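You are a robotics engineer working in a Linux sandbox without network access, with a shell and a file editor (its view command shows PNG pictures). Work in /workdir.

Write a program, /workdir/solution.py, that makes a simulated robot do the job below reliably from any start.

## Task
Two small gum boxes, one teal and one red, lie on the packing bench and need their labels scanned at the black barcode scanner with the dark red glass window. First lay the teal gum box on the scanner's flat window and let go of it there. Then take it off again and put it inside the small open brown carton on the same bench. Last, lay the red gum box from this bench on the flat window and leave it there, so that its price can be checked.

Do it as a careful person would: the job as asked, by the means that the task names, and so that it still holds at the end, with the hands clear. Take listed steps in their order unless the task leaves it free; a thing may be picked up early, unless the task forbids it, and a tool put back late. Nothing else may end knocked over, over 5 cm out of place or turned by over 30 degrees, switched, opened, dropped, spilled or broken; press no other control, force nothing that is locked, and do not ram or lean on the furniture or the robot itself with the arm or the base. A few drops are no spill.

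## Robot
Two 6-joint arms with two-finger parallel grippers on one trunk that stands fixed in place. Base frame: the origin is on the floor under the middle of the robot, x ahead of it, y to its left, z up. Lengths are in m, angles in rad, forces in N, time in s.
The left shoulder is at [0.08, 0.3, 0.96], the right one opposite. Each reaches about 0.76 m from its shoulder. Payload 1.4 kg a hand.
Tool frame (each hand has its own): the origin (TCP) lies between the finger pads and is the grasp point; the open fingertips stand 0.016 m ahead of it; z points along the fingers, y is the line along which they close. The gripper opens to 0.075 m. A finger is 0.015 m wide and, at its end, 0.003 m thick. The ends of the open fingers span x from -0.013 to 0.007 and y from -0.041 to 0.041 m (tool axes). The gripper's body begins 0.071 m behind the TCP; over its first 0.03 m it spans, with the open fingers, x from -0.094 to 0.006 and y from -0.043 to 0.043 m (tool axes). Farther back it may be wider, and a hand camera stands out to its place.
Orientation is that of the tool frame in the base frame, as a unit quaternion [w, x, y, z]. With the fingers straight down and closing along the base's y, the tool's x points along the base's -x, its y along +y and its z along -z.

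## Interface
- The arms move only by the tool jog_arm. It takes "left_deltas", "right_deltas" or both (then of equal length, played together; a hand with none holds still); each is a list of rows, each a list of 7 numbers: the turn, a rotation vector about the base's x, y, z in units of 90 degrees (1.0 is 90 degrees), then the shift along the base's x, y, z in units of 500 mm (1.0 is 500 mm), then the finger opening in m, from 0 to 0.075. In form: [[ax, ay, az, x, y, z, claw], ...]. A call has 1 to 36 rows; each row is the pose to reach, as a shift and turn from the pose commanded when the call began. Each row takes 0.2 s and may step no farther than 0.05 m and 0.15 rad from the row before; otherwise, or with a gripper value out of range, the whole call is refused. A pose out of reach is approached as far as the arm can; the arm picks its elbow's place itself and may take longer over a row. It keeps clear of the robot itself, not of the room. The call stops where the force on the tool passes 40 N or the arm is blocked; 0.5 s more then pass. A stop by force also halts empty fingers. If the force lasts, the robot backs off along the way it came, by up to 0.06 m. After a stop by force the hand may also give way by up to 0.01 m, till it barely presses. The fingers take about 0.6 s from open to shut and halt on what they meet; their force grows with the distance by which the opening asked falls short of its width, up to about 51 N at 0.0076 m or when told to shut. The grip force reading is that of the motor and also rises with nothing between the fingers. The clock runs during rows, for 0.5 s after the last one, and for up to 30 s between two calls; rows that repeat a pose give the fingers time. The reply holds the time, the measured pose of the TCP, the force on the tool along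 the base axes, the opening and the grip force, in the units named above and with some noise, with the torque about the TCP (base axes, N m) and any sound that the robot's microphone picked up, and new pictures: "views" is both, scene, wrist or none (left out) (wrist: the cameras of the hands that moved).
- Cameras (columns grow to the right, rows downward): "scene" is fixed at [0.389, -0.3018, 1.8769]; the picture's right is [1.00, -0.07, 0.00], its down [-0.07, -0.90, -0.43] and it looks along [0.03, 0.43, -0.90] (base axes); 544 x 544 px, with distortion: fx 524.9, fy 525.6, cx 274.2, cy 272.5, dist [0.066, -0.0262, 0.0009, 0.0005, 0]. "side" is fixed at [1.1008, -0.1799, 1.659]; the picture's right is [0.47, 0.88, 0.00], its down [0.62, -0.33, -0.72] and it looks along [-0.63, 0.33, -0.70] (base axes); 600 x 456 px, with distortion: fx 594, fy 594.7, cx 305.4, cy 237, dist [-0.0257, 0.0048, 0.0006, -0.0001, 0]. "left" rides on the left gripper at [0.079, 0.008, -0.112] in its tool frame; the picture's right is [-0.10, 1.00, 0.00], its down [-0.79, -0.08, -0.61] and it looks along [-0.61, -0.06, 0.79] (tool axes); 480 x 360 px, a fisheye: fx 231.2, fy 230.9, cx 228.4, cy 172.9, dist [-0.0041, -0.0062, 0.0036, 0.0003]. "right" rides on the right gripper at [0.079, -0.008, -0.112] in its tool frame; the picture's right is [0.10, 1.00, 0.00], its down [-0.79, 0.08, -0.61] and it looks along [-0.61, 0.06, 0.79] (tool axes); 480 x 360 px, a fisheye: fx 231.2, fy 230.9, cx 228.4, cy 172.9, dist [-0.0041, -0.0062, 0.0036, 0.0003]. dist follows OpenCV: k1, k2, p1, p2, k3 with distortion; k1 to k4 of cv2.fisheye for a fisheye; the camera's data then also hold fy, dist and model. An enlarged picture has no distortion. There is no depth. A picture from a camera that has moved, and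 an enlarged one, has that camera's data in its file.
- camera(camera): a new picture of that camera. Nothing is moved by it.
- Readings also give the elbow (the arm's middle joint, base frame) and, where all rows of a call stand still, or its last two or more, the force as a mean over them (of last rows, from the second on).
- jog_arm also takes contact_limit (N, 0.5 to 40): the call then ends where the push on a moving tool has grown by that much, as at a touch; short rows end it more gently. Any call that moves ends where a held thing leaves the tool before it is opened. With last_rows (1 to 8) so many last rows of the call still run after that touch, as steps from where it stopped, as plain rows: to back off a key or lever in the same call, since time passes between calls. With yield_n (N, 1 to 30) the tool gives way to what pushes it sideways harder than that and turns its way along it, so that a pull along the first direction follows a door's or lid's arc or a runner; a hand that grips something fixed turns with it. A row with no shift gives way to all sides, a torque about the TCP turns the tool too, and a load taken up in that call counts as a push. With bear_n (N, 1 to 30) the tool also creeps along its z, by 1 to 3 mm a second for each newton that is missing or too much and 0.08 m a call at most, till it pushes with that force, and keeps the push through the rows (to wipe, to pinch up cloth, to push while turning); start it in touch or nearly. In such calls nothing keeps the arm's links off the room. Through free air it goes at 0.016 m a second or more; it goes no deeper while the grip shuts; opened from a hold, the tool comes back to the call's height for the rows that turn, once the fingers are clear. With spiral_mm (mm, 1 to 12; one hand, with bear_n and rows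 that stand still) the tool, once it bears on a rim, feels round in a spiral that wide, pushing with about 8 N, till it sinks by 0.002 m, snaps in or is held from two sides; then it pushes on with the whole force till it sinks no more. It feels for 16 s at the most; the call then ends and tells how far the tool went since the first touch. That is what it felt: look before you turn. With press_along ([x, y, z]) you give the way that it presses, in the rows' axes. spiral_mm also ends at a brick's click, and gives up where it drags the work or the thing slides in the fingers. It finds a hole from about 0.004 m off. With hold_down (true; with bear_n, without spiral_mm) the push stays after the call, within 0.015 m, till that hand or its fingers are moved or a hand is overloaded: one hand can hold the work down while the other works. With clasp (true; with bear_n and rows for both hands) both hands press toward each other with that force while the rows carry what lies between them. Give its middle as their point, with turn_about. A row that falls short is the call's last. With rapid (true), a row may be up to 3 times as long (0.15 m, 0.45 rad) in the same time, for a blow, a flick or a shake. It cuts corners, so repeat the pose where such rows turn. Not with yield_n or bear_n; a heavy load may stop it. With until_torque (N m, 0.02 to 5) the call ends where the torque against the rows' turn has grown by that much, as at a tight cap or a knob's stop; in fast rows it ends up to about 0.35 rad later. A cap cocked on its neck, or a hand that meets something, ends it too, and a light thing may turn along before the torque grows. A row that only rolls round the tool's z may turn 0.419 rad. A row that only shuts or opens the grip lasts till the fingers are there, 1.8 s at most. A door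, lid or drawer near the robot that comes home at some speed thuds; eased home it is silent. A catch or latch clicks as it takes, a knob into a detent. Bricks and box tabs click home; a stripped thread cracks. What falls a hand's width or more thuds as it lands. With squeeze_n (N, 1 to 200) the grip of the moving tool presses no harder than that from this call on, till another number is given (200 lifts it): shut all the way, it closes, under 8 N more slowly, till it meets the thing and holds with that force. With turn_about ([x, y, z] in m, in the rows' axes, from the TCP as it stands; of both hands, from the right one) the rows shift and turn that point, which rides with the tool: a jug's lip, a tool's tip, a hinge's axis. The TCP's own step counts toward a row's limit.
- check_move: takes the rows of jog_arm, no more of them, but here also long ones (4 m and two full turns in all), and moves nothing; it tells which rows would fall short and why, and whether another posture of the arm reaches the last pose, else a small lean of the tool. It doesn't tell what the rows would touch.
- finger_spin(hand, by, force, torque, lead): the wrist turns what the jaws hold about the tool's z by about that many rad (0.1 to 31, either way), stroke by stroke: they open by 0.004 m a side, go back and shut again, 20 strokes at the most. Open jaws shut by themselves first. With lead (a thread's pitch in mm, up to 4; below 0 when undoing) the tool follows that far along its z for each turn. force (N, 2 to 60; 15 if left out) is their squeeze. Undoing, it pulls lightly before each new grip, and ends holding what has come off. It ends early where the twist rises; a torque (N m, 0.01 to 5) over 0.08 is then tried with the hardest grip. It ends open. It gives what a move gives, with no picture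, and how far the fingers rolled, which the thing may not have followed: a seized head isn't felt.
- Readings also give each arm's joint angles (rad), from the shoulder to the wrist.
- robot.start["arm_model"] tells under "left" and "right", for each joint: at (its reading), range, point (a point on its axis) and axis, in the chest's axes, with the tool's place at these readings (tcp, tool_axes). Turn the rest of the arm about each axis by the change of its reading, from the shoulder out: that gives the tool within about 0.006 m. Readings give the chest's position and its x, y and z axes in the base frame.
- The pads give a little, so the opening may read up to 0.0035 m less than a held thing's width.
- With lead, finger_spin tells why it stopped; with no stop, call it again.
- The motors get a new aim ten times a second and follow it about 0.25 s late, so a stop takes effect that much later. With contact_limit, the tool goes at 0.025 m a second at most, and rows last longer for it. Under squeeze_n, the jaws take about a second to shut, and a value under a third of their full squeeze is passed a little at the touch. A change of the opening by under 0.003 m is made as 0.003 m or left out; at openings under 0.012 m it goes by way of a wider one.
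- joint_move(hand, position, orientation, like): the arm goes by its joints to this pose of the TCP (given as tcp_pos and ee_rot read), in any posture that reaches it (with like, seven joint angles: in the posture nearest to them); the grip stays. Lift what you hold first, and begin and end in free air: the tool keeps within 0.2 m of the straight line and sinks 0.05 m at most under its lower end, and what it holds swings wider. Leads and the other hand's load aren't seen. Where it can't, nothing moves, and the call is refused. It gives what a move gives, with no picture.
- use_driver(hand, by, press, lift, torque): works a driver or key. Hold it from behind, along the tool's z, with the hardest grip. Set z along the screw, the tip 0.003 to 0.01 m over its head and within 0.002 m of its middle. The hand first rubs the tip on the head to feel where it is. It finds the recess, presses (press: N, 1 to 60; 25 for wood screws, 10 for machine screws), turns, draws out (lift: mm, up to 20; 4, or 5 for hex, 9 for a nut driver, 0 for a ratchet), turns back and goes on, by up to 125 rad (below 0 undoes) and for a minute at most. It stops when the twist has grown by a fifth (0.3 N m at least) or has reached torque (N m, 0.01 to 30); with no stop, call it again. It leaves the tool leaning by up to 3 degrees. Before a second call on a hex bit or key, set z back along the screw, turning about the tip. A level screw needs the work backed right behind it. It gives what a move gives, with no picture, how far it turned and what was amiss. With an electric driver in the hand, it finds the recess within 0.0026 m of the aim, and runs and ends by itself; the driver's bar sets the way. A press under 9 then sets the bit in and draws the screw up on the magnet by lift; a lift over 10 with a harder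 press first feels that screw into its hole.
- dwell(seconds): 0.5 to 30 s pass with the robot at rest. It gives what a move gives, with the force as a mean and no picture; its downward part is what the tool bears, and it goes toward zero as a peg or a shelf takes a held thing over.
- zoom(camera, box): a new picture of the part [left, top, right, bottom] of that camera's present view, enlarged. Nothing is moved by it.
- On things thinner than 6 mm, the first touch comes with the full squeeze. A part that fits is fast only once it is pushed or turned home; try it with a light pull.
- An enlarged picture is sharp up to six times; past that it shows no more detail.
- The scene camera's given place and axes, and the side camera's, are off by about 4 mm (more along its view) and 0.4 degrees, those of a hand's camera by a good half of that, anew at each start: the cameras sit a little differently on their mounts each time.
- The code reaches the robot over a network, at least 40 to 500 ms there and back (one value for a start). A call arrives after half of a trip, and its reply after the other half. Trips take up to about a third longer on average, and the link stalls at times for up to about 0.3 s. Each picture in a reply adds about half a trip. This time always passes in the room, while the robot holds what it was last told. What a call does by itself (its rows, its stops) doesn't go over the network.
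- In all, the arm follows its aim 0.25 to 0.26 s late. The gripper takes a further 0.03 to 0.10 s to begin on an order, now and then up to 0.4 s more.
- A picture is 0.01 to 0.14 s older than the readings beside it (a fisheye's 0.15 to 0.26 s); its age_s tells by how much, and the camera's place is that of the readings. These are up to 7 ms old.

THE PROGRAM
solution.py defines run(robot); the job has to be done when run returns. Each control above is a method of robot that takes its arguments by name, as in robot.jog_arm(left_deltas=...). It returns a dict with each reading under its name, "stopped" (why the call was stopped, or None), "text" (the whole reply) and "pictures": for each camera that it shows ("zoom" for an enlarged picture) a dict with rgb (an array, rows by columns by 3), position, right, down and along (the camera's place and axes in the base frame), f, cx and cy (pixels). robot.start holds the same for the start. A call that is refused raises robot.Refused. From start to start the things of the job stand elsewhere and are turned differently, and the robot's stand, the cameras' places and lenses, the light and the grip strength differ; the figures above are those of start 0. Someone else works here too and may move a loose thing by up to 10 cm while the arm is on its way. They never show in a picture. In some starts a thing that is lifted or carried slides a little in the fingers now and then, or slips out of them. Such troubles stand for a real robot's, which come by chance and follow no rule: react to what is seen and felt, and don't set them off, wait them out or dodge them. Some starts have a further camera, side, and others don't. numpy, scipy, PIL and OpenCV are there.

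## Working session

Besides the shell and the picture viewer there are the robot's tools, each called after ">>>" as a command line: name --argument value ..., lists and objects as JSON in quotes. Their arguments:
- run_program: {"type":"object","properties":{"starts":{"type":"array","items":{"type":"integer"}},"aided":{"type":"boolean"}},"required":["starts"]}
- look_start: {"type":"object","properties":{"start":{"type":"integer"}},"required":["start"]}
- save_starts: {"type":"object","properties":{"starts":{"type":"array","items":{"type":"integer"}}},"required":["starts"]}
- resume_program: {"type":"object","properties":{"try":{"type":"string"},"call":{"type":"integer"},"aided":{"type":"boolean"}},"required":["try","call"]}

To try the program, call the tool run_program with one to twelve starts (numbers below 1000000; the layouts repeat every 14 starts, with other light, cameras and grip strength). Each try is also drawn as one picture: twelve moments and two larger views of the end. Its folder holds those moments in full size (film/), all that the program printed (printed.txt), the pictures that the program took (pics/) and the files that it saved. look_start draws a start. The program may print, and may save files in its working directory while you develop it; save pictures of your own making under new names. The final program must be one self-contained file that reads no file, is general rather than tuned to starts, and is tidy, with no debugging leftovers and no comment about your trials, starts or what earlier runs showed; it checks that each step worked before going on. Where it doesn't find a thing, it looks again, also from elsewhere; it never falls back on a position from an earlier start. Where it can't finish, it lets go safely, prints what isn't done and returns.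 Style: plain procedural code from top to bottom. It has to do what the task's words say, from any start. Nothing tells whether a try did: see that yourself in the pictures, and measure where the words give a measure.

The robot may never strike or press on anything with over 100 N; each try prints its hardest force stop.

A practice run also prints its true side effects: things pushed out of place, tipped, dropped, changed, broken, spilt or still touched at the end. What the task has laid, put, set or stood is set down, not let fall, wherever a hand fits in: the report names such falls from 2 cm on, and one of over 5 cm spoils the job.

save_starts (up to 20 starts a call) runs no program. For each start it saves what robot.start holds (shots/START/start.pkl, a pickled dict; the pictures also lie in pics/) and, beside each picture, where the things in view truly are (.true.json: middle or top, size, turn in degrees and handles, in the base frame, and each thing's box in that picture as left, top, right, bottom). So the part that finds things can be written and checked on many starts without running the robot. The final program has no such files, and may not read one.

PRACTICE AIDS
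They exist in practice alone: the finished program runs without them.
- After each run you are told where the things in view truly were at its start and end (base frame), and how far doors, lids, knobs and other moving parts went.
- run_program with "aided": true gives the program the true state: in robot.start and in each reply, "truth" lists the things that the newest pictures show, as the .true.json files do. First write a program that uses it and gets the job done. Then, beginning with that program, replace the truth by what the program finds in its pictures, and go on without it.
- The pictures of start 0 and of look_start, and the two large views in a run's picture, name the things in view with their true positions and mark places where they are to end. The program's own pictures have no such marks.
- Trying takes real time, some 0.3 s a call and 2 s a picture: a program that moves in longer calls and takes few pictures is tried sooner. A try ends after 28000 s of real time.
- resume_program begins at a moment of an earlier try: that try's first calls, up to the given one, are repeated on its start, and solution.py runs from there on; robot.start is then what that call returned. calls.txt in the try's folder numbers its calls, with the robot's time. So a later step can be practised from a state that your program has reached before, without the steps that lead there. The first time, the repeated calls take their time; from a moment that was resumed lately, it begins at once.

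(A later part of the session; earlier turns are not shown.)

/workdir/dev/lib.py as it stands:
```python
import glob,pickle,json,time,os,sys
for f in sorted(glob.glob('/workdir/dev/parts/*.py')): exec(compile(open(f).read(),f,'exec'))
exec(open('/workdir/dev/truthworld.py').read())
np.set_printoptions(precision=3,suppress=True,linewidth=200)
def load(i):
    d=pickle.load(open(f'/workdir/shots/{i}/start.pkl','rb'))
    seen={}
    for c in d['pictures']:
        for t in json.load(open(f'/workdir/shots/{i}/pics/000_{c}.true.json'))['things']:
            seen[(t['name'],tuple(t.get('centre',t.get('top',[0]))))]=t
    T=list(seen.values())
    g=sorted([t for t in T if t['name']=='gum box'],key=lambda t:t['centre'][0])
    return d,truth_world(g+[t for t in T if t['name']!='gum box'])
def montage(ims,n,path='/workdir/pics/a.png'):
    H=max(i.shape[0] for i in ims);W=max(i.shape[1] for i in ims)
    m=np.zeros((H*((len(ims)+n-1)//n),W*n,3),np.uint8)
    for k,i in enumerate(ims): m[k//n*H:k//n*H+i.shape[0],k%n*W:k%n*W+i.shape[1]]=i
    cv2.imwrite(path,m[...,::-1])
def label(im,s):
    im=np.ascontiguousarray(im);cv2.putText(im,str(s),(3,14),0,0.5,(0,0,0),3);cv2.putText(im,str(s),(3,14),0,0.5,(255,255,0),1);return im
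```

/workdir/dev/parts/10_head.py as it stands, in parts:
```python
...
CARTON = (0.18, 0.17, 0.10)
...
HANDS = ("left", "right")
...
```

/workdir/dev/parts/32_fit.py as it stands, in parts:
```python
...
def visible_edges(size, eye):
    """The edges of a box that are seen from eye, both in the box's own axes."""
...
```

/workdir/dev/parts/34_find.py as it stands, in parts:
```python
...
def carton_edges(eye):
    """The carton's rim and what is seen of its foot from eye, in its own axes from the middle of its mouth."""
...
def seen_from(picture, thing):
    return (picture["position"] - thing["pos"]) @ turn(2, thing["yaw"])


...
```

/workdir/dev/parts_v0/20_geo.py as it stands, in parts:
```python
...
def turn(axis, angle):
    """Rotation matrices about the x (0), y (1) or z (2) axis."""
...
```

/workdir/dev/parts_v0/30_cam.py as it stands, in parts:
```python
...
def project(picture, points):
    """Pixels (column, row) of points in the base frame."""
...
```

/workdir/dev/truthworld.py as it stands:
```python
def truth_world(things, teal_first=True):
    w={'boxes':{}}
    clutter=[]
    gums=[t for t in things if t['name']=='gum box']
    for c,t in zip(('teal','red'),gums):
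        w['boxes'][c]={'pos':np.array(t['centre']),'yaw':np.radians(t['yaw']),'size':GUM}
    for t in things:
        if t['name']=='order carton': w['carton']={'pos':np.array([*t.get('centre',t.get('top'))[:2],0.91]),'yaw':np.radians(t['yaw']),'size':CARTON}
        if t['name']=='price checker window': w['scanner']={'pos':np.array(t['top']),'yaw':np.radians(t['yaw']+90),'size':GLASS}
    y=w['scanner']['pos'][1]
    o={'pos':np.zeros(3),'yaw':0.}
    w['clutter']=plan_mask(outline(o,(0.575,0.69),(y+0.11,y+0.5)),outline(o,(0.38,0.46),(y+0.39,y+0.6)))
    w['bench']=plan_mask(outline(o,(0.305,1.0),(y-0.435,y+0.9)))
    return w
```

>>> run_program --starts '[0,1,2,4,5,6]' --aided true

```text
start 0: the program ran to its end; ended at 235 s after 108 calls; force stops 0; side effects: none; picture: runs/009_start0/film.png
truly, at the start (base frame, m): gum box middle [0.334, 0.095, 0.875], turned -61.0 degrees; price checker window top [0.772, 0.285, 0.9], turned -86.0 degrees; order carton top [0.534, -0.039, 0.863], turned -16.0 degrees; gum box middle [0.514, 0.197, 0.875], turned 127.0 degrees; order carton middle [0.534, -0.039, 0.91], turned -16.0 degrees; turkish delight box middle [0.63, 0.48, 0.88], turned -90.0 degrees; turkish delight box middle [0.63, 0.68, 0.88], turned -90.0 degrees
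truly, at the end (base frame, m): gum box middle [0.518, -0.036, 0.879], turned 163.0 degrees; price checker window top [0.772, 0.285, 0.9], turned -86.0 degrees; order carton top [0.535, -0.039, 0.863], turned -16.0 degrees; gum box middle [0.765, 0.31, 0.915], turned -180.0 degrees; biscuit pack middle [0.42, 0.75, 0.891], turned -90.0 degrees; turkish delight box middle [0.63, 0.48, 0.88], turned -90.0 degrees
truly, parts that move: date coder power switch turns from 0 (shut) to 90 (open) degrees: 0 at the start, 0 to 0 on the way, 0 at the end; date coder lever turns from 42 (shut) to -3 (open) degrees: 42 at the start, 42 to 42 on the way, 42 at the end; tape feeder tape roll turns from 0 (shut) to 360 (open) degrees: 0 at the start, 0 to 0 on the way, 0 at the end; tape feeder lever turns from 0 (shut) to 70 (open) degrees: -0 at the start, -0 to -0 on the way, -0 at the end
The teal box lies on the scanner.
The teal box lies in the carton.
The red box lies on the scanner.

start 1: the program ran to its end; ended at 206 s after 113 calls; force stops 0; side effects: none; picture: runs/009_start1/film.png
truly, at the start (base frame, m): gum box middle [0.38, 0.135, 0.875], turned -88.0 degrees; price checker window top [0.772, 0.285, 0.9], turned -86.0 degrees; order carton top [0.465, -0.072, 0.863], turned 90.0 degrees; gum box middle [0.569, 0.11, 0.875], turned 12.0 degrees; order carton middle [0.465, -0.072, 0.91], turned 90.0 degrees; turkish delight box middle [0.63, 0.48, 0.88], turned -90.0 degrees; turkish delight box middle [0.63, 0.68, 0.88], turned -90.0 degrees; biscuit pack middle [0.42, 0.75, 0.891], turned -90.0 degrees
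truly, at the end (base frame, m): gum box middle [0.465, -0.054, 0.879], turned -86.0 degrees; price checker window top [0.772, 0.285, 0.9], turned -86.0 degrees; order carton top [0.465, -0.073, 0.863], turned 90.0 degrees; gum box middle [0.76, 0.313, 0.915], turned 2.0 degrees; biscuit pack middle [0.42, 0.75, 0.891], turned -90.0 degrees; turkish delight box middle [0.63, 0.48, 0.88], turned -90.0 degrees
truly, parts that move: date coder power switch turns from 0 (shut) to 90 (open) degrees: 0 at the start, 0 to 0 on the way, 0 at the end; date coder lever turns from 42 (shut) to -3 (open) degrees: 42 at the start, 42 to 42 on the way, 42 at the end; tape feeder tape roll turns from 0 (shut) to 360 (open) degrees: 0 at the start, 0 to 0 on the way, 0 at the end; tape feeder lever turns from 0 (shut) to 70 (open) degrees: -0 at the start, -0 to -0 on the way, -0 at the end
The teal box is not where it was seen.
The teal box lies on the scanner.
The teal box lies in the carton.
The red box lies on the scanner.

start 2: the program ran to its end; ended at 199 s after 109 calls; force stops 0; side effects: none; picture: runs/009_start2/film.png
truly, at the start (base frame, m): gum box middle [0.384, 0.138, 0.875], turned -124.0 degrees; price checker window top [0.772, 0.185, 0.9], turned -86.0 degrees; order carton top [0.566, -0.133, 0.863], turned -167.0 degrees; gum box middle [0.525, 0.196, 0.875], turned 100.0 degrees; order carton middle [0.566, -0.133, 0.91], turned -167.0 degrees; turkish delight box middle [0.63, 0.38, 0.88], turned -90.0 degrees; biscuit pack middle [0.42, 0.65, 0.891], turned -90.0 degrees; turkish delight box middle [0.63, 0.58, 0.88], turned -90.0 degrees; date coder power switch middle [0.803, 0.41, 0.886], turned to 0.0 degrees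 (shut 0.0, open 90.0)
truly, at the end (base frame, m): gum box middle [0.544, -0.14, 0.879], turned -169.0 degrees; price checker window top [0.772, 0.185, 0.9], turned -86.0 degrees; order carton top [0.566, -0.133, 0.863], turned -167.0 degrees; gum box middle [0.77, 0.214, 0.915], turned -179.0 degrees; biscuit pack middle [0.42, 0.65, 0.891], turned -90.0 degrees; turkish delight box middle [0.63, 0.38, 0.88], turned -90.0 degrees; turkish delight box middle [0.63, 0.58, 0.88], turned -90.0 degrees; hazelnut spread tub middle [0.42, 0.85, 0.88], turned -90.0 degrees
truly, parts that move: date coder power switch turns from 0 (shut) to 90 (open) degrees: 0 at the start, 0 to 0 on the way, 0 at the end; date coder lever turns from 42 (shut) to -3 (open) degrees: 42 at the start, 42 to 42 on the way, 42 at the end; tape feeder tape roll turns from 0 (shut) to 360 (open) degrees: 0 at the start, 0 to 0 on the way, 0 at the end; tape feeder lever turns from 0 (shut) to 70 (open) degrees: -0 at the start, -0 to -0 on the way, -0 at the end
The teal box lies on the scanner.
The teal box lies in the carton.
The red box lies on the scanner.

start 4: the program ran to its end; ended at 204 s after 61 calls; force stops 0; side effects: none; picture: runs/009_start4/film.png
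truly, at the start (base frame, m): gum box middle [0.402, -0.066, 0.875], turned 46.0 degrees; price checker window top [0.772, 0.085, 0.9], turned -86.0 degrees; order carton top [0.444, -0.267, 0.863], turned -84.0 degrees; gum box middle [0.532, -0.068, 0.875], turned 77.0 degrees; biscuit pack middle [0.42, 0.55, 0.891], turned -90.0 degrees; order carton middle [0.444, -0.267, 0.91], turned -84.0 degrees; turkish delight box middle [0.63, 0.28, 0.88], turned -90.0 degrees; turkish delight box middle [0.63, 0.48, 0.88], turned -90.0 degrees
truly, at the end (base frame, m): gum box middle [0.769, 0.1, 0.915], turned -10.0 degrees; price checker window top [0.772, 0.085, 0.9], turned -86.0 degrees; order carton top [0.444, -0.267, 0.863], turned -84.0 degrees; gum box middle [0.532, -0.068, 0.875], turned 77.0 degrees; biscuit pack middle [0.42, 0.55, 0.891], turned -90.0 degrees; order carton middle [0.444, -0.267, 0.91], turned -84.0 degrees; hazelnut spread tub middle [0.42, 0.75, 0.88], turned -90.0 degrees; turkish delight box middle [0.63, 0.48, 0.88], turned -90.0 degrees; turkish delight box middle [0.63, 0.28, 0.88], turned -90.0 degrees; open coffee pouch middle [0.65, 0.67, 0.875], turned -90.0 degrees
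truly, parts that move: date coder power switch turns from 0 (shut) to 90 (open) degrees: 0 at the start, 0 to 0 on the way, 0 at the end; tape feeder tape roll turns from 0 (shut) to 360 (open) degrees: 0 at the start, 0 to 0 on the way, 0 at the end; date coder lever turns from 42 (shut) to -3 (open) degrees: 42 at the start, 42 to 42 on the way, 42 at the end; tape feeder lever turns from 0 (shut) to 70 (open) degrees: -0 at the start, -0 to -0 on the way, -0 at the end
The teal box lies on the scanner.
Neither hand can take the teal box to the carton.
Neither hand can take the teal box to the carton.
Neither hand can take the teal box to the carton.
Neither hand can take the teal box to the carton.
Neither hand can take the teal box to the carton.
Neither hand can take the teal box to the carton.
Neither hand can take the teal box to the carton.
Neither hand can take the teal box to the carton.
Neither hand can take the teal box to the carton.
Neither hand can take the teal box to the carton.
Neither hand can take the teal box to the carton.
Not done: teal box to the carton, red box to the scanner

start 5: the program ran to its end; ended at 219 s after 117 calls; force stops 0; side effects: none; picture: runs/009_start5/film.png
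truly, at the start (base frame, m): gum box middle [0.351, 0.134, 0.875], turned 72.0 degrees; price checker window top [0.772, 0.185, 0.9], turned -86.0 degrees; order carton top [0.42, -0.169, 0.863], turned -72.0 degrees; gum box middle [0.537, 0.053, 0.875], turned -37.0 degrees; turkish delight box middle [0.63, 0.38, 0.88], turned -90.0 degrees; order carton middle [0.42, -0.169, 0.91], turned -72.0 degrees; biscuit pack middle [0.42, 0.65, 0.891], turned -90.0 degrees; turkish delight box middle [0.63, 0.58, 0.88], turned -90.0 degrees; date coder power switch middle [0.803, 0.41, 0.886], turned to 0.0 degrees (shut 0.0, open 90.0)
truly, at the end (base frame, m): gum box middle [0.417, -0.168, 0.879], turned -162.0 degrees; price checker window top [0.772, 0.185, 0.9], turned -86.0 degrees; order carton top [0.42, -0.169, 0.863], turned -72.0 degrees; gum box middle [0.765, 0.207, 0.915], turned 1.0 degrees; biscuit pack middle [0.42, 0.65, 0.891], turned -90.0 degrees; order carton middle [0.42, -0.169, 0.91], turned -72.0 degrees; turkish delight box middle [0.63, 0.38, 0.88], turned -90.0 degrees; turkish delight box middle [0.63, 0.58, 0.88], turned -90.0 degrees
truly, parts that move: date coder power switch turns from 0 (shut) to 90 (open) degrees: 0 at the start, 0 to 0 on the way, 0 at the end; tape feeder tape roll turns from 0 (shut) to 360 (open) degrees: 0 at the start, 0 to 0 on the way, 0 at the end; date coder lever turns from 42 (shut) to -3 (open) degrees: 42 at the start, 42 to 42 on the way, 42 at the end; tape feeder lever turns from 0 (shut) to 70 (open) degrees: -0 at the start, -0 to -0 on the way, -0 at the end
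The teal box is not where it was seen.
The teal box lies on the scanner.
The teal box lies in the carton.
The red box lies on the scanner.

start 6: the program ran to its end; ended at 239 s after 121 calls; force stops 0; side effects: none; picture: runs/009_start6/film.png
truly, at the start (base frame, m): gum box middle [0.35, 0.166, 0.875], turned -74.0 degrees; price checker window top [0.772, 0.285, 0.9], turned -86.0 degrees; order carton top [0.519, -0.037, 0.863], turned -129.0 degrees; gum box middle [0.486, 0.288, 0.875], turned 70.0 degrees; order carton middle [0.519, -0.037, 0.91], turned -129.0 degrees; turkish delight box middle [0.63, 0.48, 0.88], turned -90.0 degrees; turkish delight box middle [0.63, 0.68, 0.88], turned -90.0 degrees
truly, at the end (base frame, m): gum box middle [0.506, -0.051, 0.879], turned -127.0 degrees; price checker window top [0.772, 0.285, 0.9], turned -86.0 degrees; order carton top [0.517, -0.034, 0.863], turned -129.0 degrees; gum box middle [0.769, 0.311, 0.915], turned 5.0 degrees; biscuit pack middle [0.42, 0.75, 0.891], turned -90.0 degrees; turkish delight box middle [0.63, 0.48, 0.88], turned -90.0 degrees
truly, parts that move: date coder power switch turns from 0 (shut) to 90 (open) degrees: 0 at the start, 0 to 0 on the way, 0 at the end; tape feeder tape roll turns from 0 (shut) to 360 (open) degrees: 0 at the start, 0 to 0 on the way, 0 at the end; date coder lever turns from 42 (shut) to -3 (open) degrees: 42 at the start, 42 to 42 on the way, 42 at the end; tape feeder lever turns from 0 (shut) to 70 (open) degrees: -0 at the start, -0 to -0 on the way, -0 at the end
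The left hand stopped: stopped in row 6 (left hand): the held thing left the tool; the commanded pose is now the measured one
The teal box lies on the scanner.
The teal box lies in the carton.
The red box lies on the scanner.
```

```bash
cd /workdir; grep -v "^      t=" runs/009_start4/dbg.txt | cut -c1-200 | head -32; echo ======; grep -v "^      t=" runs/009_start6/dbg.txt | cut -c1-200 | head -40; grep -B4 -A3 TEXT runs/009_start6/dbg.txt | cut -c1-500; grep -l TEXT runs/009*/dbg.txt
```

```text
SURVEY #0 True 
   scanner: [775  81 900] 4 h0.15 s0.88 t0.00 
   carton: [ 445 -271  960] 96 h0.1 s0.90 t0.00 
   teal: [404 -70 875] 44 h0.03 s0.83 t0.05 
   red: [534 -71 875] 76 h0.03 s0.87 t0.54 
   truth gum [402 -66 875] 46/0 | ord [ 444 -267  863] -84/0 | gum [532 -68 875] 77/0 | ord [ 444 -267  910] -84/0
PLAN teal right bench->bench cost 8.2 s 0.0 pick 44/8 lean 0 put [420 -20 875] -15/8
   LOOK #1 [405 -66 873] 47 h0.03 s0.87 t-0.50 slant [ 1.4 -0.4 -0. ] shift [ 1  4 -2] 3  truth gum [402 -66 875] 46/0 | ord [ 444 -267  863] -84/0 | gum [532 -68 875] 77/0 | ord [ 444 -267  910] -84/
   PICK True
   LOWER True
   LOOK #2 [422 -18 874] -15 h0.03 s0.86 t-0.68 slant [ 0.  -0.4  0. ] shift [ 1 -1  1] 0  truth gum [420 -14 875] -16/0 | ord [ 444 -267  863] -84/0 | gum [532 -68 875] 77/0 | ord [ 444 -267  910] -8
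   PUT True
SURVEY #3 True 
   scanner: [775  81 900] 4 h0.15 s0.88 t0.00 
   carton: [ 445 -271  960] 96 h0.1 s0.90 t0.00 
   teal: [422 -17 875] 164 h0.03 s0.82 t0.00 
   red: [534 -71 875] 76 h0.03 s0.86 t0.55 
   truth gum [420 -14 875] -16/0 | ord [ 444 -267  863] -84/0 | gum [532 -68 875] 77/0 | ord [ 444 -267  910] -84/0
PLAN teal left bench->scanner cost 5.0 s 0.024 pick -16/48 lean 0 put [768 101 915] -10/64
   LOOK #4 [422 -17 877] 163 h0.03 s0.92 t-0.62 slant [ 0.2 -3.3  0. ] shift [1 0 2] -1  truth gum [420 -14 875] -16/0 | ord [ 444 -267  863] -84/0 | gum [532 -68 875] 77/0 | ord [ 444 -267  910] -84/
   PICK True
   LOWER True
   LOOK #5 [769  98 923] -10 h0.03 s0.95 t0.00 slant [ 1.2 -2.  -0. ] shift [ 0 -3  7] -0  truth gum [769 100 915] -10/0 | ord [ 444 -267  863] -84/0 | gum [532 -68 875] 77/0 | ord [ 444 -267  910] -8
   PUT True
SURVEY #6 True 
   scanner: [775  81 900] 4 h0.15 s0.88 t0.00 
   carton: [ 445 -271  960] 96 h0.1 s0.90 t0.00 
   teal: [772  96 915] 170 h0.03 s0.97 t-0.51 
   red: [534 -71 875] 76 h0.03 s0.87 t0.54 
   truth gum [769 100 915] -10/0 | ord [ 444 -267  863] -84/0 | gum [532 -68 875] 77/0 | ord [ 444 -267  910] -84/0
The teal box lies on the scanner.
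PLAN None
======
SURVEY #0 True 
   scanner: [767 286 900] 4 h0.15 s0.76 t0.00 
   carton: [516 -35 960] 51 h0.1 s0.92 t0.00 
   teal: [347 166 875] 108 h0.03 s0.88 t-0.51 
   red: [482 289 875] 72 h0.03 s0.86 t0.97 
   truth gum [350 166 875] -74/0 | ord [519 -37 863] -129/0 | gum [486 288 875] 70/0
PLAN teal left bench->scanner cost 1.8 s 0.024 pick -72/48 lean 0 put [760 316 915] 5/58
   LOOK #1 [349 160 870] 106 h0.03 s0.89 t-0.22 slant [-2.3  1.6  0. ] shift [ 2 -6 -5] -2  truth gum [350 166 875] -74/0 | ord [519 -37 863] -129/0 | gum [486 288 875] 70/0 | ord [519 -37 910] -129/0
The left hand stopped: stopped in row 6 (left hand): the held thing left the tool; the commanded pose is now the measured one
   PICK False
   LOWER False
   PUT False
SURVEY #2 True 
   scanner: [767 286 900] 4 h0.15 s0.76 t0.00 
   carton: [516 -35 960] 51 h0.1 s0.92 t0.00 
   teal: [339 169 875] 113 h0.03 s0.90 t-0.48 
   red: [482 289 875] 72 h0.03 s0.86 t0.93 
   truth gum [343 168 875] -68/0 | ord [519 -37 863] -129/0 | gum [486 288 875] 70/0
PLAN teal left bench->scanner cost 1.8 s 0.024 pick -67/48 lean 0 put [760 316 915] 5/58
   LOOK #3 [342 163 870] 112 h0.03 s0.90 t-0.14 slant [-1.8  1.5 -0. ] shift [1 0 0] -0  truth gum [343 168 875] -68/0 | ord [519 -37 863] -129/0 | gum [486 288 875] 70/0 | ord [519 -37 910] -129/0
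   PICK True
   LOWER True
   LOOK #4 [761 306 910] 5 h0.03 s0.92 t-0.31 slant [-1.2  0.4  0. ] shift [-1 -5 -2] -0  truth gum [753 304 915] 5/0 | ord [519 -37 863] -129/0 | gum [486 288 875] 70/0 | ord [519 -37 910] -129/0
   PUT True
SURVEY #5 True 
   scanner: [767 286 900] 4 h0.15 s0.76 t0.00 
   carton: [516 -35 960] 51 h0.1 s0.92 t0.00 
   teal: [748 304 915] 4 h0.03 s0.95 t-0.55 
   red: [482 289 875] 72 h0.03 s0.86 t0.95 
   truth gum [753 304 915] 5/0 | ord [519 -37 863] -129/0 | gum [486 288 875] 70/0
The teal box lies on the scanner.
PLAN teal left scanner->bench cost 5.2 s 0.024 pick 4/55 lean 0 put [360 100 875] -90/48
   LOOK #6 [760 304 908] 4 h0.03 s0.94 t-0.30 slant [-1.1  0.5 -0. ] shift [10  4 -4] -0  truth gum [753 304 915] 5/0 | ord [519 -37 863] -129/0 | gum [486 288 875] 70/0 | ord [519 -37 910] -129/0
   PICK True
   LOWER True
   LOOK #7 [367  87 872] -90 h0.03 s0.86 t-0.48 slant [-2.3  2.  -0. ] shift [ 4 -6  2] 0  truth gum [369  91 875] -90/0 | ord [519 -37 863] -129/0 | gum [486 288 875] 70/0 | ord [519 -37 910] -129/0
   PUT True
SURVEY #8 True 
   scanner: [767 286 900] 4 h0.15 s0.76 t0.00 
   carton: [516 -35 960] 51 h0.1 s0.92 t0.00 
      t=22 l n=3 aim [343 183 921] err [0 1 1] z 922.4 rot [ 0. -0.  0.] F [-1. -0.  2.] w 75.0 f 0
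      t=24 l n=5 aim [343 183 876] err [1 1 2] z 878.9 rot [ 0. -0.  0.] F [ 1. -1.  2.] w 75.0 f 0
      t=28 l n=3 aim [343 183 876] err [0 0 0] z 876.8 rot [ 0. -0. -0.] F [ 0. -0.  0.] w 39.2 f 12
The left hand stopped: stopped in row 6 (left hand): the held thing left the tool; the commanded pose is now the measured one
      t=30 l n=6 aim [341 183 933] err [0 0 0] z 932.9 rot [0. 0. 0.] F [-1. -0. -3.] w 28.2 f 0 TEXT t: 29.7 / left_tcp_pos: [0.3406, 0.1833, 0.9329] / left_ee_rot: [0.321, 0.536, 0.733, -0.268] / left_ft_force: [-1.1, -0.3, -2.9] / left_moment: [0.04, -0.05, -0.02] / left_grip_width: 0.0282 / left_finger_force: 0.0 / left_joint angles: [0.082, -0.094, 0.0, 2.224, 0.654, 0.768, -1.028] / left_elbow: [0.0549, 0.3, 
   PICK False
      t=31 l n=3 aim [342 183 936] err [0 0 0] z 936.6 rot [-0.  0. -0.] F [ 0. -0.  0.] w 4.4 f 0
      t=33 l n=5 aim [342 183 894] err [ 7 -2 10] z 904.2 rot [-0. -2. -0.] F [-1.  1.  3.] w 0.0 f 28
runs/009_start6/dbg.txt
```

```bash
cd /workdir; for s in 0 1 2 5; do echo == $s; grep -E "LOOK|PLAN|not" runs/009_start$s/dbg.txt | cut -c1-150; done
```

```text
== 0
PLAN teal left bench->scanner cost 2.9 s 0.024 pick -61/48 lean 0 put [780 319 915] 0/61
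   LOOK #1 [332  92 875] 119 h0.03 s0.92 t-0.12 slant [-2.3 -0.2  0. ] shift [-11  -5   0] -0  truth gum [334  95 875] -61/0 | ord [534 -39 863] -16/0
   LOOK #2 [778 314 919] 0 h0.03 s0.97 t0.00 slant [-1.1  0.5 -0. ] shift [ 6 -1  4] 0  truth gum [779 311 915] 1/0 | ord [534 -39 863] -16/0 | gum [5
PLAN teal left scanner->bench cost 9.8 s 0.024 pick -0/64 lean 0 put [380 100 875] -90/48
   LOOK #4 [782 311 915] -0 h0.03 s0.95 t-0.40 slant [-1.  -1.5 -0. ] shift [-6  0  0] -0  truth gum [779 311 915] 1/0 | ord [534 -39 863] -16/0 | gum
   LOOK #5 [374  89 875] -90 h0.03 s0.88 t-0.54 slant [-2.6  0.4 -0. ] shift [ 5 -6 -1] 0  truth gum [375  91 875] -90/0 | ord [534 -39 863] -16/0 | g
PLAN teal right bench->carton cost 1.6 s 0.012 pick 88/24 lean 0 put [526 -35 878] -16/24
   LOOK #7 [375  98 880] 91 h0.03 s0.95 t-0.65 slant [ 2.4 -0.7  0. ] shift [-10   6   5] 3  truth gum [375  91 875] -90/0 | ord [534 -39 863] -16/0 |
   LOOK #8 [536 -40 964] 165 h0.1 s0.88 t0.16 slant [ 0.9 -1.3  0. ] shift [-2 -3  0] 1  truth gum [ 519  -32 1003] 164/14 | ord [534 -39 863] -16/0 |
   LOOK #9 [522 -34 883] -16 h0.03 s0.50 t-0.27 slant [ 0.4  0.3 -0. ] shift [5 0 1] 0  truth gum [518 -36 879] 163/0 | ord [535 -39 863] -16/0 | gum 
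PLAN red left bench->scanner cost 3.0 s 0.024 pick -52/48 lean 0 put [780 319 915] 0/61
   LOOK #11 [514 195 873] 127 h0.03 s0.96 t1.06 slant [-2.2 -0.3 -0. ] shift [-1  1 -2] -1  truth gum [518 -36 879] 163/0 | ord [535 -39 863] -16/0 | 
   LOOK #12 [769 314 915] 0 h0.03 s0.94 t0.00 slant [-1.1 -1.9  0. ] shift [ 3 -2  0] 0  truth gum [518 -36 879] 163/0 | ord [535 -39 863] -16/0 | gum
== 1
PLAN teal left bench->scanner cost 2.1 s 0.024 pick -86/48 lean 0 put [766 322 915] 0/58
   LOOK #1 [370 166 877] 90 h0.03 s0.57 t0.18 slant [-3.  -4.4  0. ] shift [-11  25   2] -4  truth gum [367 195 875] -87/0 | ord [465 -72 863] 90/0 | 
The teal box is not where it was seen.
PLAN teal left bench->scanner cost 2.2 s 0.024 pick -86/48 lean 0 put [766 322 915] 0/58
   LOOK #3 [369 191 871] 90 h0.03 s0.87 t-0.57 slant [-0.  -1.2  0. ] shift [  0 -10  -4] -4  truth gum [367 195 875] -87/0 | ord [465 -72 863] 90/0 |
   LOOK #4 [765 317 922] 0 h0.03 s0.94 t0.00 slant [2.1 0.1 0. ] shift [ 0  2 10] 0  truth gum [767 318 915] 2/0 | ord [465 -72 863] 90/0 | gum [569 1
PLAN teal left scanner->bench cost 6.3 s 0.024 pick 4/58 lean 0 put [560 220 875] 0/48
   LOOK #6 [768 317 918] 1 h0.03 s0.93 t-0.35 slant [ 1.5 -1.7 -0. ] shift [-1 -2  6] -3  truth gum [767 318 915] 2/0 | ord [465 -72 863] 90/0 | gum [
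   LOOK #7 [571 209 876] -0 h0.03 s0.91 t-0.50 slant [ 1.8 -2.  -0. ] shift [11 -1  5] -0  truth gum [569 211 875] 2/0 | ord [465 -72 863] 90/0 | gum 
PLAN teal left bench->carton cost 1.0 s 0.012 pick 2/24 lean 0 put [466 -44 878] -89/24
   LOOK #9 [569 210 874] -1 h0.03 s0.83 t-0.59 slant [ 0.4 -2.  -0. ] shift [-1  1  3] -3  truth gum [569 211 875] 2/0 | ord [465 -72 863] 90/0 | gum 
   LOOK #10 [466 -81 963] 87 h0.1 s0.79 t0.10 slant [ 0.1 -1.7 -0. ] shift [  1 -10   3] -3  truth gum [ 463  -42 1004] -86/14 | ord [465 -72 863] 90/
   LOOK #11 [470 -50 884] -90 h0.03 s0.51 t0.33 slant [-2.5 -0.8 -0. ] shift [ 4 10  3] -1  truth gum [465 -54 879] -86/0 | ord [465 -73 863] 90/0 | g
PLAN red left bench->scanner cost 3.1 s 0.024 pick 3/48 lean 0 put [766 322 915] 0/58
   LOOK #13 [572 110 873] 9 h0.03 s0.86 t1.12 slant [-1.4 -2.2 -0. ] shift [ 3  2 -1] -2  truth gum [465 -54 879] -86/0 | ord [465 -73 863] 90/0 | gum
   LOOK #14 [764 314 922] -0 h0.03 s0.88 t0.00 slant [ 1.9  4.5 -0. ] shift [0 0 4] -0  truth gum [465 -54 879] -86/0 | ord [465 -73 863] 90/0 | gum [
== 2
PLAN teal left bench->scanner cost 3.9 s 0.024 pick 56/48 lean 0 put [771 211 915] 0/61
   LOOK #1 [390 147 873] 55 h0.03 s0.91 t-0.31 slant [0.1 0.8 0. ] shift [ 4 13 -2] -1  truth gum [384 138 875] -124/0 | ord [ 566 -133  863] -167/0 |
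   LOOK #2 [776 215 913] 0 h0.03 s0.95 t0.00 slant [ 0.2 -0.7  0. ] shift [ 3 -5 -1] 0  truth gum [766 217 915] -179/0 | ord [ 566 -133  863] -167/0 |
PLAN teal left scanner->bench cost 6.8 s 0.024 pick 0/61 lean 0 put [460  20 875] 15/48
   LOOK #4 [777 215 911] 1 h0.03 s0.96 t-0.22 slant [-0.3 -0.5  0. ] shift [ 2 -7 -3] 1  truth gum [766 217 915] -179/0 | ord [ 566 -133  863] -167/0 
   LOOK #5 [467  28 872] 14 h0.03 s0.94 t-0.38 slant [-0.5  0.7  0. ] shift [ 4 -5 -1] -1  truth gum [456  24 875] -166/0 | ord [ 566 -133  863] -167/
PLAN teal right bench->carton cost 0.4 s 0.012 pick 16/16 lean 0 put [ 549 -142  878] 13/16
   LOOK #7 [452  24 878] 17 h0.03 s0.95 t-0.64 slant [ 0.3 -0.4  0. ] shift [-7  4  3] 1  truth gum [456  24 875] -166/0 | ord [ 566 -133  863] -167/0
   LOOK #8 [ 562 -136  963] 17 h0.1 s0.80 t0.08 slant [0.3 1.6 0. ] shift [-1 -2  2] 4  truth gum [ 544 -139  996] -169/13 | ord [ 566 -133  863] -167
   LOOK #9 [ 541 -141  879] 14 h0.03 s0.54 t-0.24 slant [-0.1 -2.3 -0. ] shift [-2  0 -3] 1  truth gum [ 544 -140  879] -169/0 | ord [ 566 -133  863] 
PLAN red left bench->scanner cost 3.2 s 0.024 pick -80/48 lean 0 put [771 211 915] 0/61
   LOOK #11 [526 187 872] 100 h0.03 s0.94 t0.78 slant [-0.7  0.4  0. ] shift [ -6 -19  -1] -0  truth gum [ 544 -140  879] -169/0 | ord [ 566 -133  863
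   LOOK #12 [782 212 913] 0 h0.03 s0.90 t0.00 slant [ 0.   0.3 -0. ] shift [ 6 -2  1] 0  truth gum [ 544 -140  879] -169/0 | ord [ 566 -133  863] -167
== 5
PLAN teal left bench->scanner cost 3.2 s 0.024 pick -108/48 lean 0 put [767 226 915] 0/58
   LOOK #1 [342 138 889] 79 h0.03 s0.35 t-0.01 slant [ 2.1 -0.5 -0. ] shift [-8 -5 14] 7  truth gum [397  65 875] 71/0 | ord [ 420 -169  863] -72/0 | 
The teal box is not where it was seen.
PLAN teal left bench->scanner cost 2.7 s 0.024 pick -110/48 lean 0 put [767 226 915] 0/58
   LOOK #3 [394  51 877] 70 h0.03 s0.92 t-0.27 slant [-2.5 -0.3 -0. ] shift [ -4 -24   2] -0  truth gum [397  65 875] 71/0 | ord [ 420 -169  863] -72/
   LOOK #4 [765 201 926] 0 h0.03 s0.94 t0.00 slant [-0.4 -3.7 -0. ] shift [ 1 -8 10] 0  truth gum [758 203 915] -179/0 | ord [ 420 -169  863] -72/0 | 
PLAN teal left scanner->bench cost 5.8 s 0.024 pick 0/58 lean 0 put [400  40 875] 15/48
   LOOK #6 [765 200 927] 0 h0.03 s0.98 t-0.32 slant [-0.3 -3.6 -0. ] shift [ 6  3 11] -0  truth gum [758 203 915] -179/0 | ord [ 420 -169  863] -72/0 
   LOOK #7 [403  12 876] 16 h0.03 s0.96 t-0.30 slant [-1.8 -0.2 -0. ] shift [ 7 -4  0] 1  truth gum [398  20 875] -163/0 | ord [ 420 -169  863] -72/0 
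PLAN teal right bench->carton cost 0.2 s 0.012 pick 18/8 lean 0 put [ 411 -165  878] 18/8
   LOOK #9 [399  16 874] 16 h0.03 s0.96 t-0.59 slant [-0.2  0.2  0. ] shift [  0 -13  -1] -2  truth gum [398  20 875] -163/0 | ord [ 420 -169  863] -7
   LOOK #10 [ 424 -166  958] 107 h0.1 s0.77 t0.54 slant [-4.5  1.1 -0. ] shift [ 3  6 -1] -1  truth gum [ 411 -170 1010] -162/1 | ord [ 420 -169  863]
   LOOK #11 [ 418 -170  877] 17 h0.03 s0.91 t-0.60 slant [-0.9  0.7 -0. ] shift [ 4 -2  1] -1  truth gum [ 417 -168  879] -162/0 | ord [ 420 -169  863
PLAN red left bench->scanner cost 2.3 s 0.024 pick -36/48 lean 0 put [767 226 915] 0/58
   LOOK #13 [542  40 880] 142 h0.03 s0.92 t0.81 slant [-2.8 -2.9  0. ] shift [8 3 3] -2  truth gum [ 417 -168  879] -162/0 | ord [ 420 -169  863] -72/
   LOOK #14 [773 207 931] 1 h0.03 s0.88 t0.00 slant [-0.8  2.9 -0. ] shift [ 3 -6  4] 1  truth gum [ 417 -168  879] -162/0 | ord [ 420 -169  863] -72/
```

```bash
cd /workdir; awk '/bench->carton/,/lies in the carton/' runs/009_start6/dbg.txt | cut -c1-230; cat > dev/vlog.py <<'E'
# vlog.py run_dir idx... : pictures from the log with the fits drawn in
exec(open('/workdir/dev/lib.py').read())
L=pickle.load(open(f'/workdir/runs/{sys.argv[1]}/log.pkl','rb'))
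ims=[]
for i in map(int,sys.argv[2:]):
    r=L[i];pic=r['pic'];k=1.5 if r['cam'] in HANDS else 1.2
    im=cv2.resize(pic['rgb'],None,fx=k,fy=k,interpolation=cv2.INTER_CUBIC)
    for tcp,thing,seen in r.get('looks',[]):
        e=carton_edges(seen_from(pic,thing)) if thing['size']==CARTON else visible_edges(thing['size'],seen_from(pic,thing))
        for pos,rot,col in ((thing['pos'],turn(2,thing['yaw']),(255,255,0)),(tcp+seen['slant']@(seen['pos']-tcp),seen['slant']@turn(2,seen['yaw']),(0,255,0))):
            for a,b in e:
                uv=(project(pic,pos+np.linspace(a,b,10)@rot.T)+0.5)*k-0.5
                cv2.polylines(im,[np.rint(uv*16).astype(np.int32)],False,col,1,cv2.LINE_AA,4)
    ims.append(label(im,f"{i} {r['cam']}"))
montage(ims,min(len(ims),2 if len(ims)<=4 else 3))
E
python3 dev/vlog.py 009_start6 9 10 11 14
```

```text
PLAN teal right bench->carton cost 0.8 s 0.012 pick 88/16 lean 0 put [503 -51 878] 51/16
      t=156 r n=29 aim [365  80 941] err [1 1 4] z 945.4 rot [ 1. -1. -0.] F [4. 3. 3.] w 75.0 f 0
   LOOK #9 [370  83 873] 88 h0.03 s0.94 t-0.61 slant [-1.   0.5  0. ] shift [ 4 -9 -2] -0  truth gum [369  91 875] -90/0 | ord [519 -37 863] -129/0 | gum [486 288 875] 70/0 | ord [519 -37 910] -129/0
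      t=158 r n=5 aim [369  71 924] err [-1  1  2] z 926.5 rot [ 0. -1.  0.] F [-5. -5. -2.] w 75.0 f 0
      t=160 r n=5 aim [369  71 879] err [1 2 5] z 884.0 rot [ 1. -1. -0.] F [1. 1. 2.] w 75.0 f 0
      t=161 r n=2 aim [369  69 874] err [1 3 4] z 878.6 rot [ 1. -1.  0.] F [1. 3. 2.] w 75.0 f 0
      t=164 r n=3 aim [369  69 874] err [0 2 4] z 878.0 rot [ 1. -0.  0.] F [-2. -2.  0.] w 39.3 f 13
      t=166 r n=7 aim [369  71 939] err [  0  -1 -11] z 928.3 rot [-1.  1.  0.] F [ 2.  3. -1.] w 39.3 f 14
   PICK True
      t=170 r n=13 aim [ 499  -67 1008] err [-1  0  1] z 1008.8 rot [-0. -0.  0.] F [2. 2. 2.] w 39.3 f 13
   LOOK #10 [522 -44 955] 49 h0.1 s0.84 t0.23 slant [-0.3  2.5  0. ] shift [ 4 -2 -3] -2  truth gum [ 502  -51 1014] -125/16 | ord [519 -37 863] -129/0 | gum [486 288 875] 70/0 | ord [519 -37 910] -129/0
      t=172 r n=3 aim [502 -69 994] err [-2  0  2] z 996.2 rot [-0. -0.  0.] F [3. 2. 1.] w 39.3 f 14
      t=174 r n=10 aim [502 -69 897] err [-1  1  1] z 898.8 rot [-0. -0.  0.] F [-6. -3. -1.] w 39.3 f 14
      t=175 r n=2 aim [502 -69 893] err [0 2 3] z 896.0 rot [ 0. -0.  0.] F [4. 3. 1.] w 39.3 f 13
      t=176 r n=2 aim [502 -69 889] err [0 2 3] z 892.0 rot [-0. -0.  0.] F [2. 2. 1.] w 39.3 f 13
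      t=178 r n=2 aim [502 -69 885] err [-1  2  1] z 886.4 rot [-0. -0.  0.] F [0. 0. 0.] w 39.3 f 13
      t=179 r n=2 aim [502 -69 881] err [0 2 2] z 883.3 rot [-0. -0.  0.] F [1. 0. 1.] w 39.3 f 13
      t=180 r n=2 aim [502 -69 877] err [-1  1  3] z 880.3 rot [-0. -0.  0.] F [1. 1. 1.] w 39.3 f 13
      t=181 r n=2 aim [502 -69 873] err [-1  1  7] z 880.2 rot [-0. -0.  0.] F [5. 4. 5.] w 39.3 f 13
      t=182 r n=2 aim [502 -69 869] err [-1  1 11] z 880.0 rot [-0. -0.  0.] F [8. 4. 7.] w 39.3 f 13
      t=183 r n=2 aim [502 -69 865] err [-1  2 14] z 879.8 rot [ 0. -0.  0.] F [7. 4. 8.] w 39.3 f 13
      t=184 r n=2 aim [502 -69 876] err [-1  1  4] z 880.2 rot [ 0. -1.  0.] F [-1. -0.  3.] w 39.3 f 13
   LOWER True
      t=186 r n=3 aim [502 -69 876] err [2 2 5] z 880.8 rot [ 0. -1.  0.] F [-4. -2.  1.] w 56.3 f 0
      t=189 r n=12 aim [ 502  -69 1004] err [ 2  1 -8] z 996.1 rot [-0.  1.  0.] F [5. 2. 1.] w 56.3 f 0
      t=190 r n=2 aim [ 502  -69 1004] err [ 2  1 -8] z 996.1 rot [-0.  1.  0.] F [4. 2. 0.] w 56.3 f 0
   LOOK #11 [504 -60 874] 51 h0.03 s0.56 t0.19 slant [1.5 1.  0. ] shift [-6 -1  1] -0  truth gum [506 -51 879] -127/0 | ord [517 -34 863] -129/0 | gum [486 288 875] 70/0 | ord [517 -34 910] -129/0
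   PUT True
      t=195 r n=20 aim [ 260 -460 1040] err [ 4  1 -2] z 1038.3 rot [-0. -0.  0.] F [ 2. -1.  2.] w 75.0 f 0
SURVEY #12 True 
   scanner: [767 286 900] 4 h0.15 s0.76 t0.00 
   carton: [514 -32 960] 51 h0.1 s0.90 t0.00 
   teal: [501 -49 878] 52 h0.03 s0.95 t-0.33 
   red: [482 289 875] 72 h0.03 s0.86 t0.95 
   truth gum [506 -51 879] -127/0 | ord [517 -34 863] -129/0 | gum [486 288 875] 70/0
The teal box lies in the carton.
```

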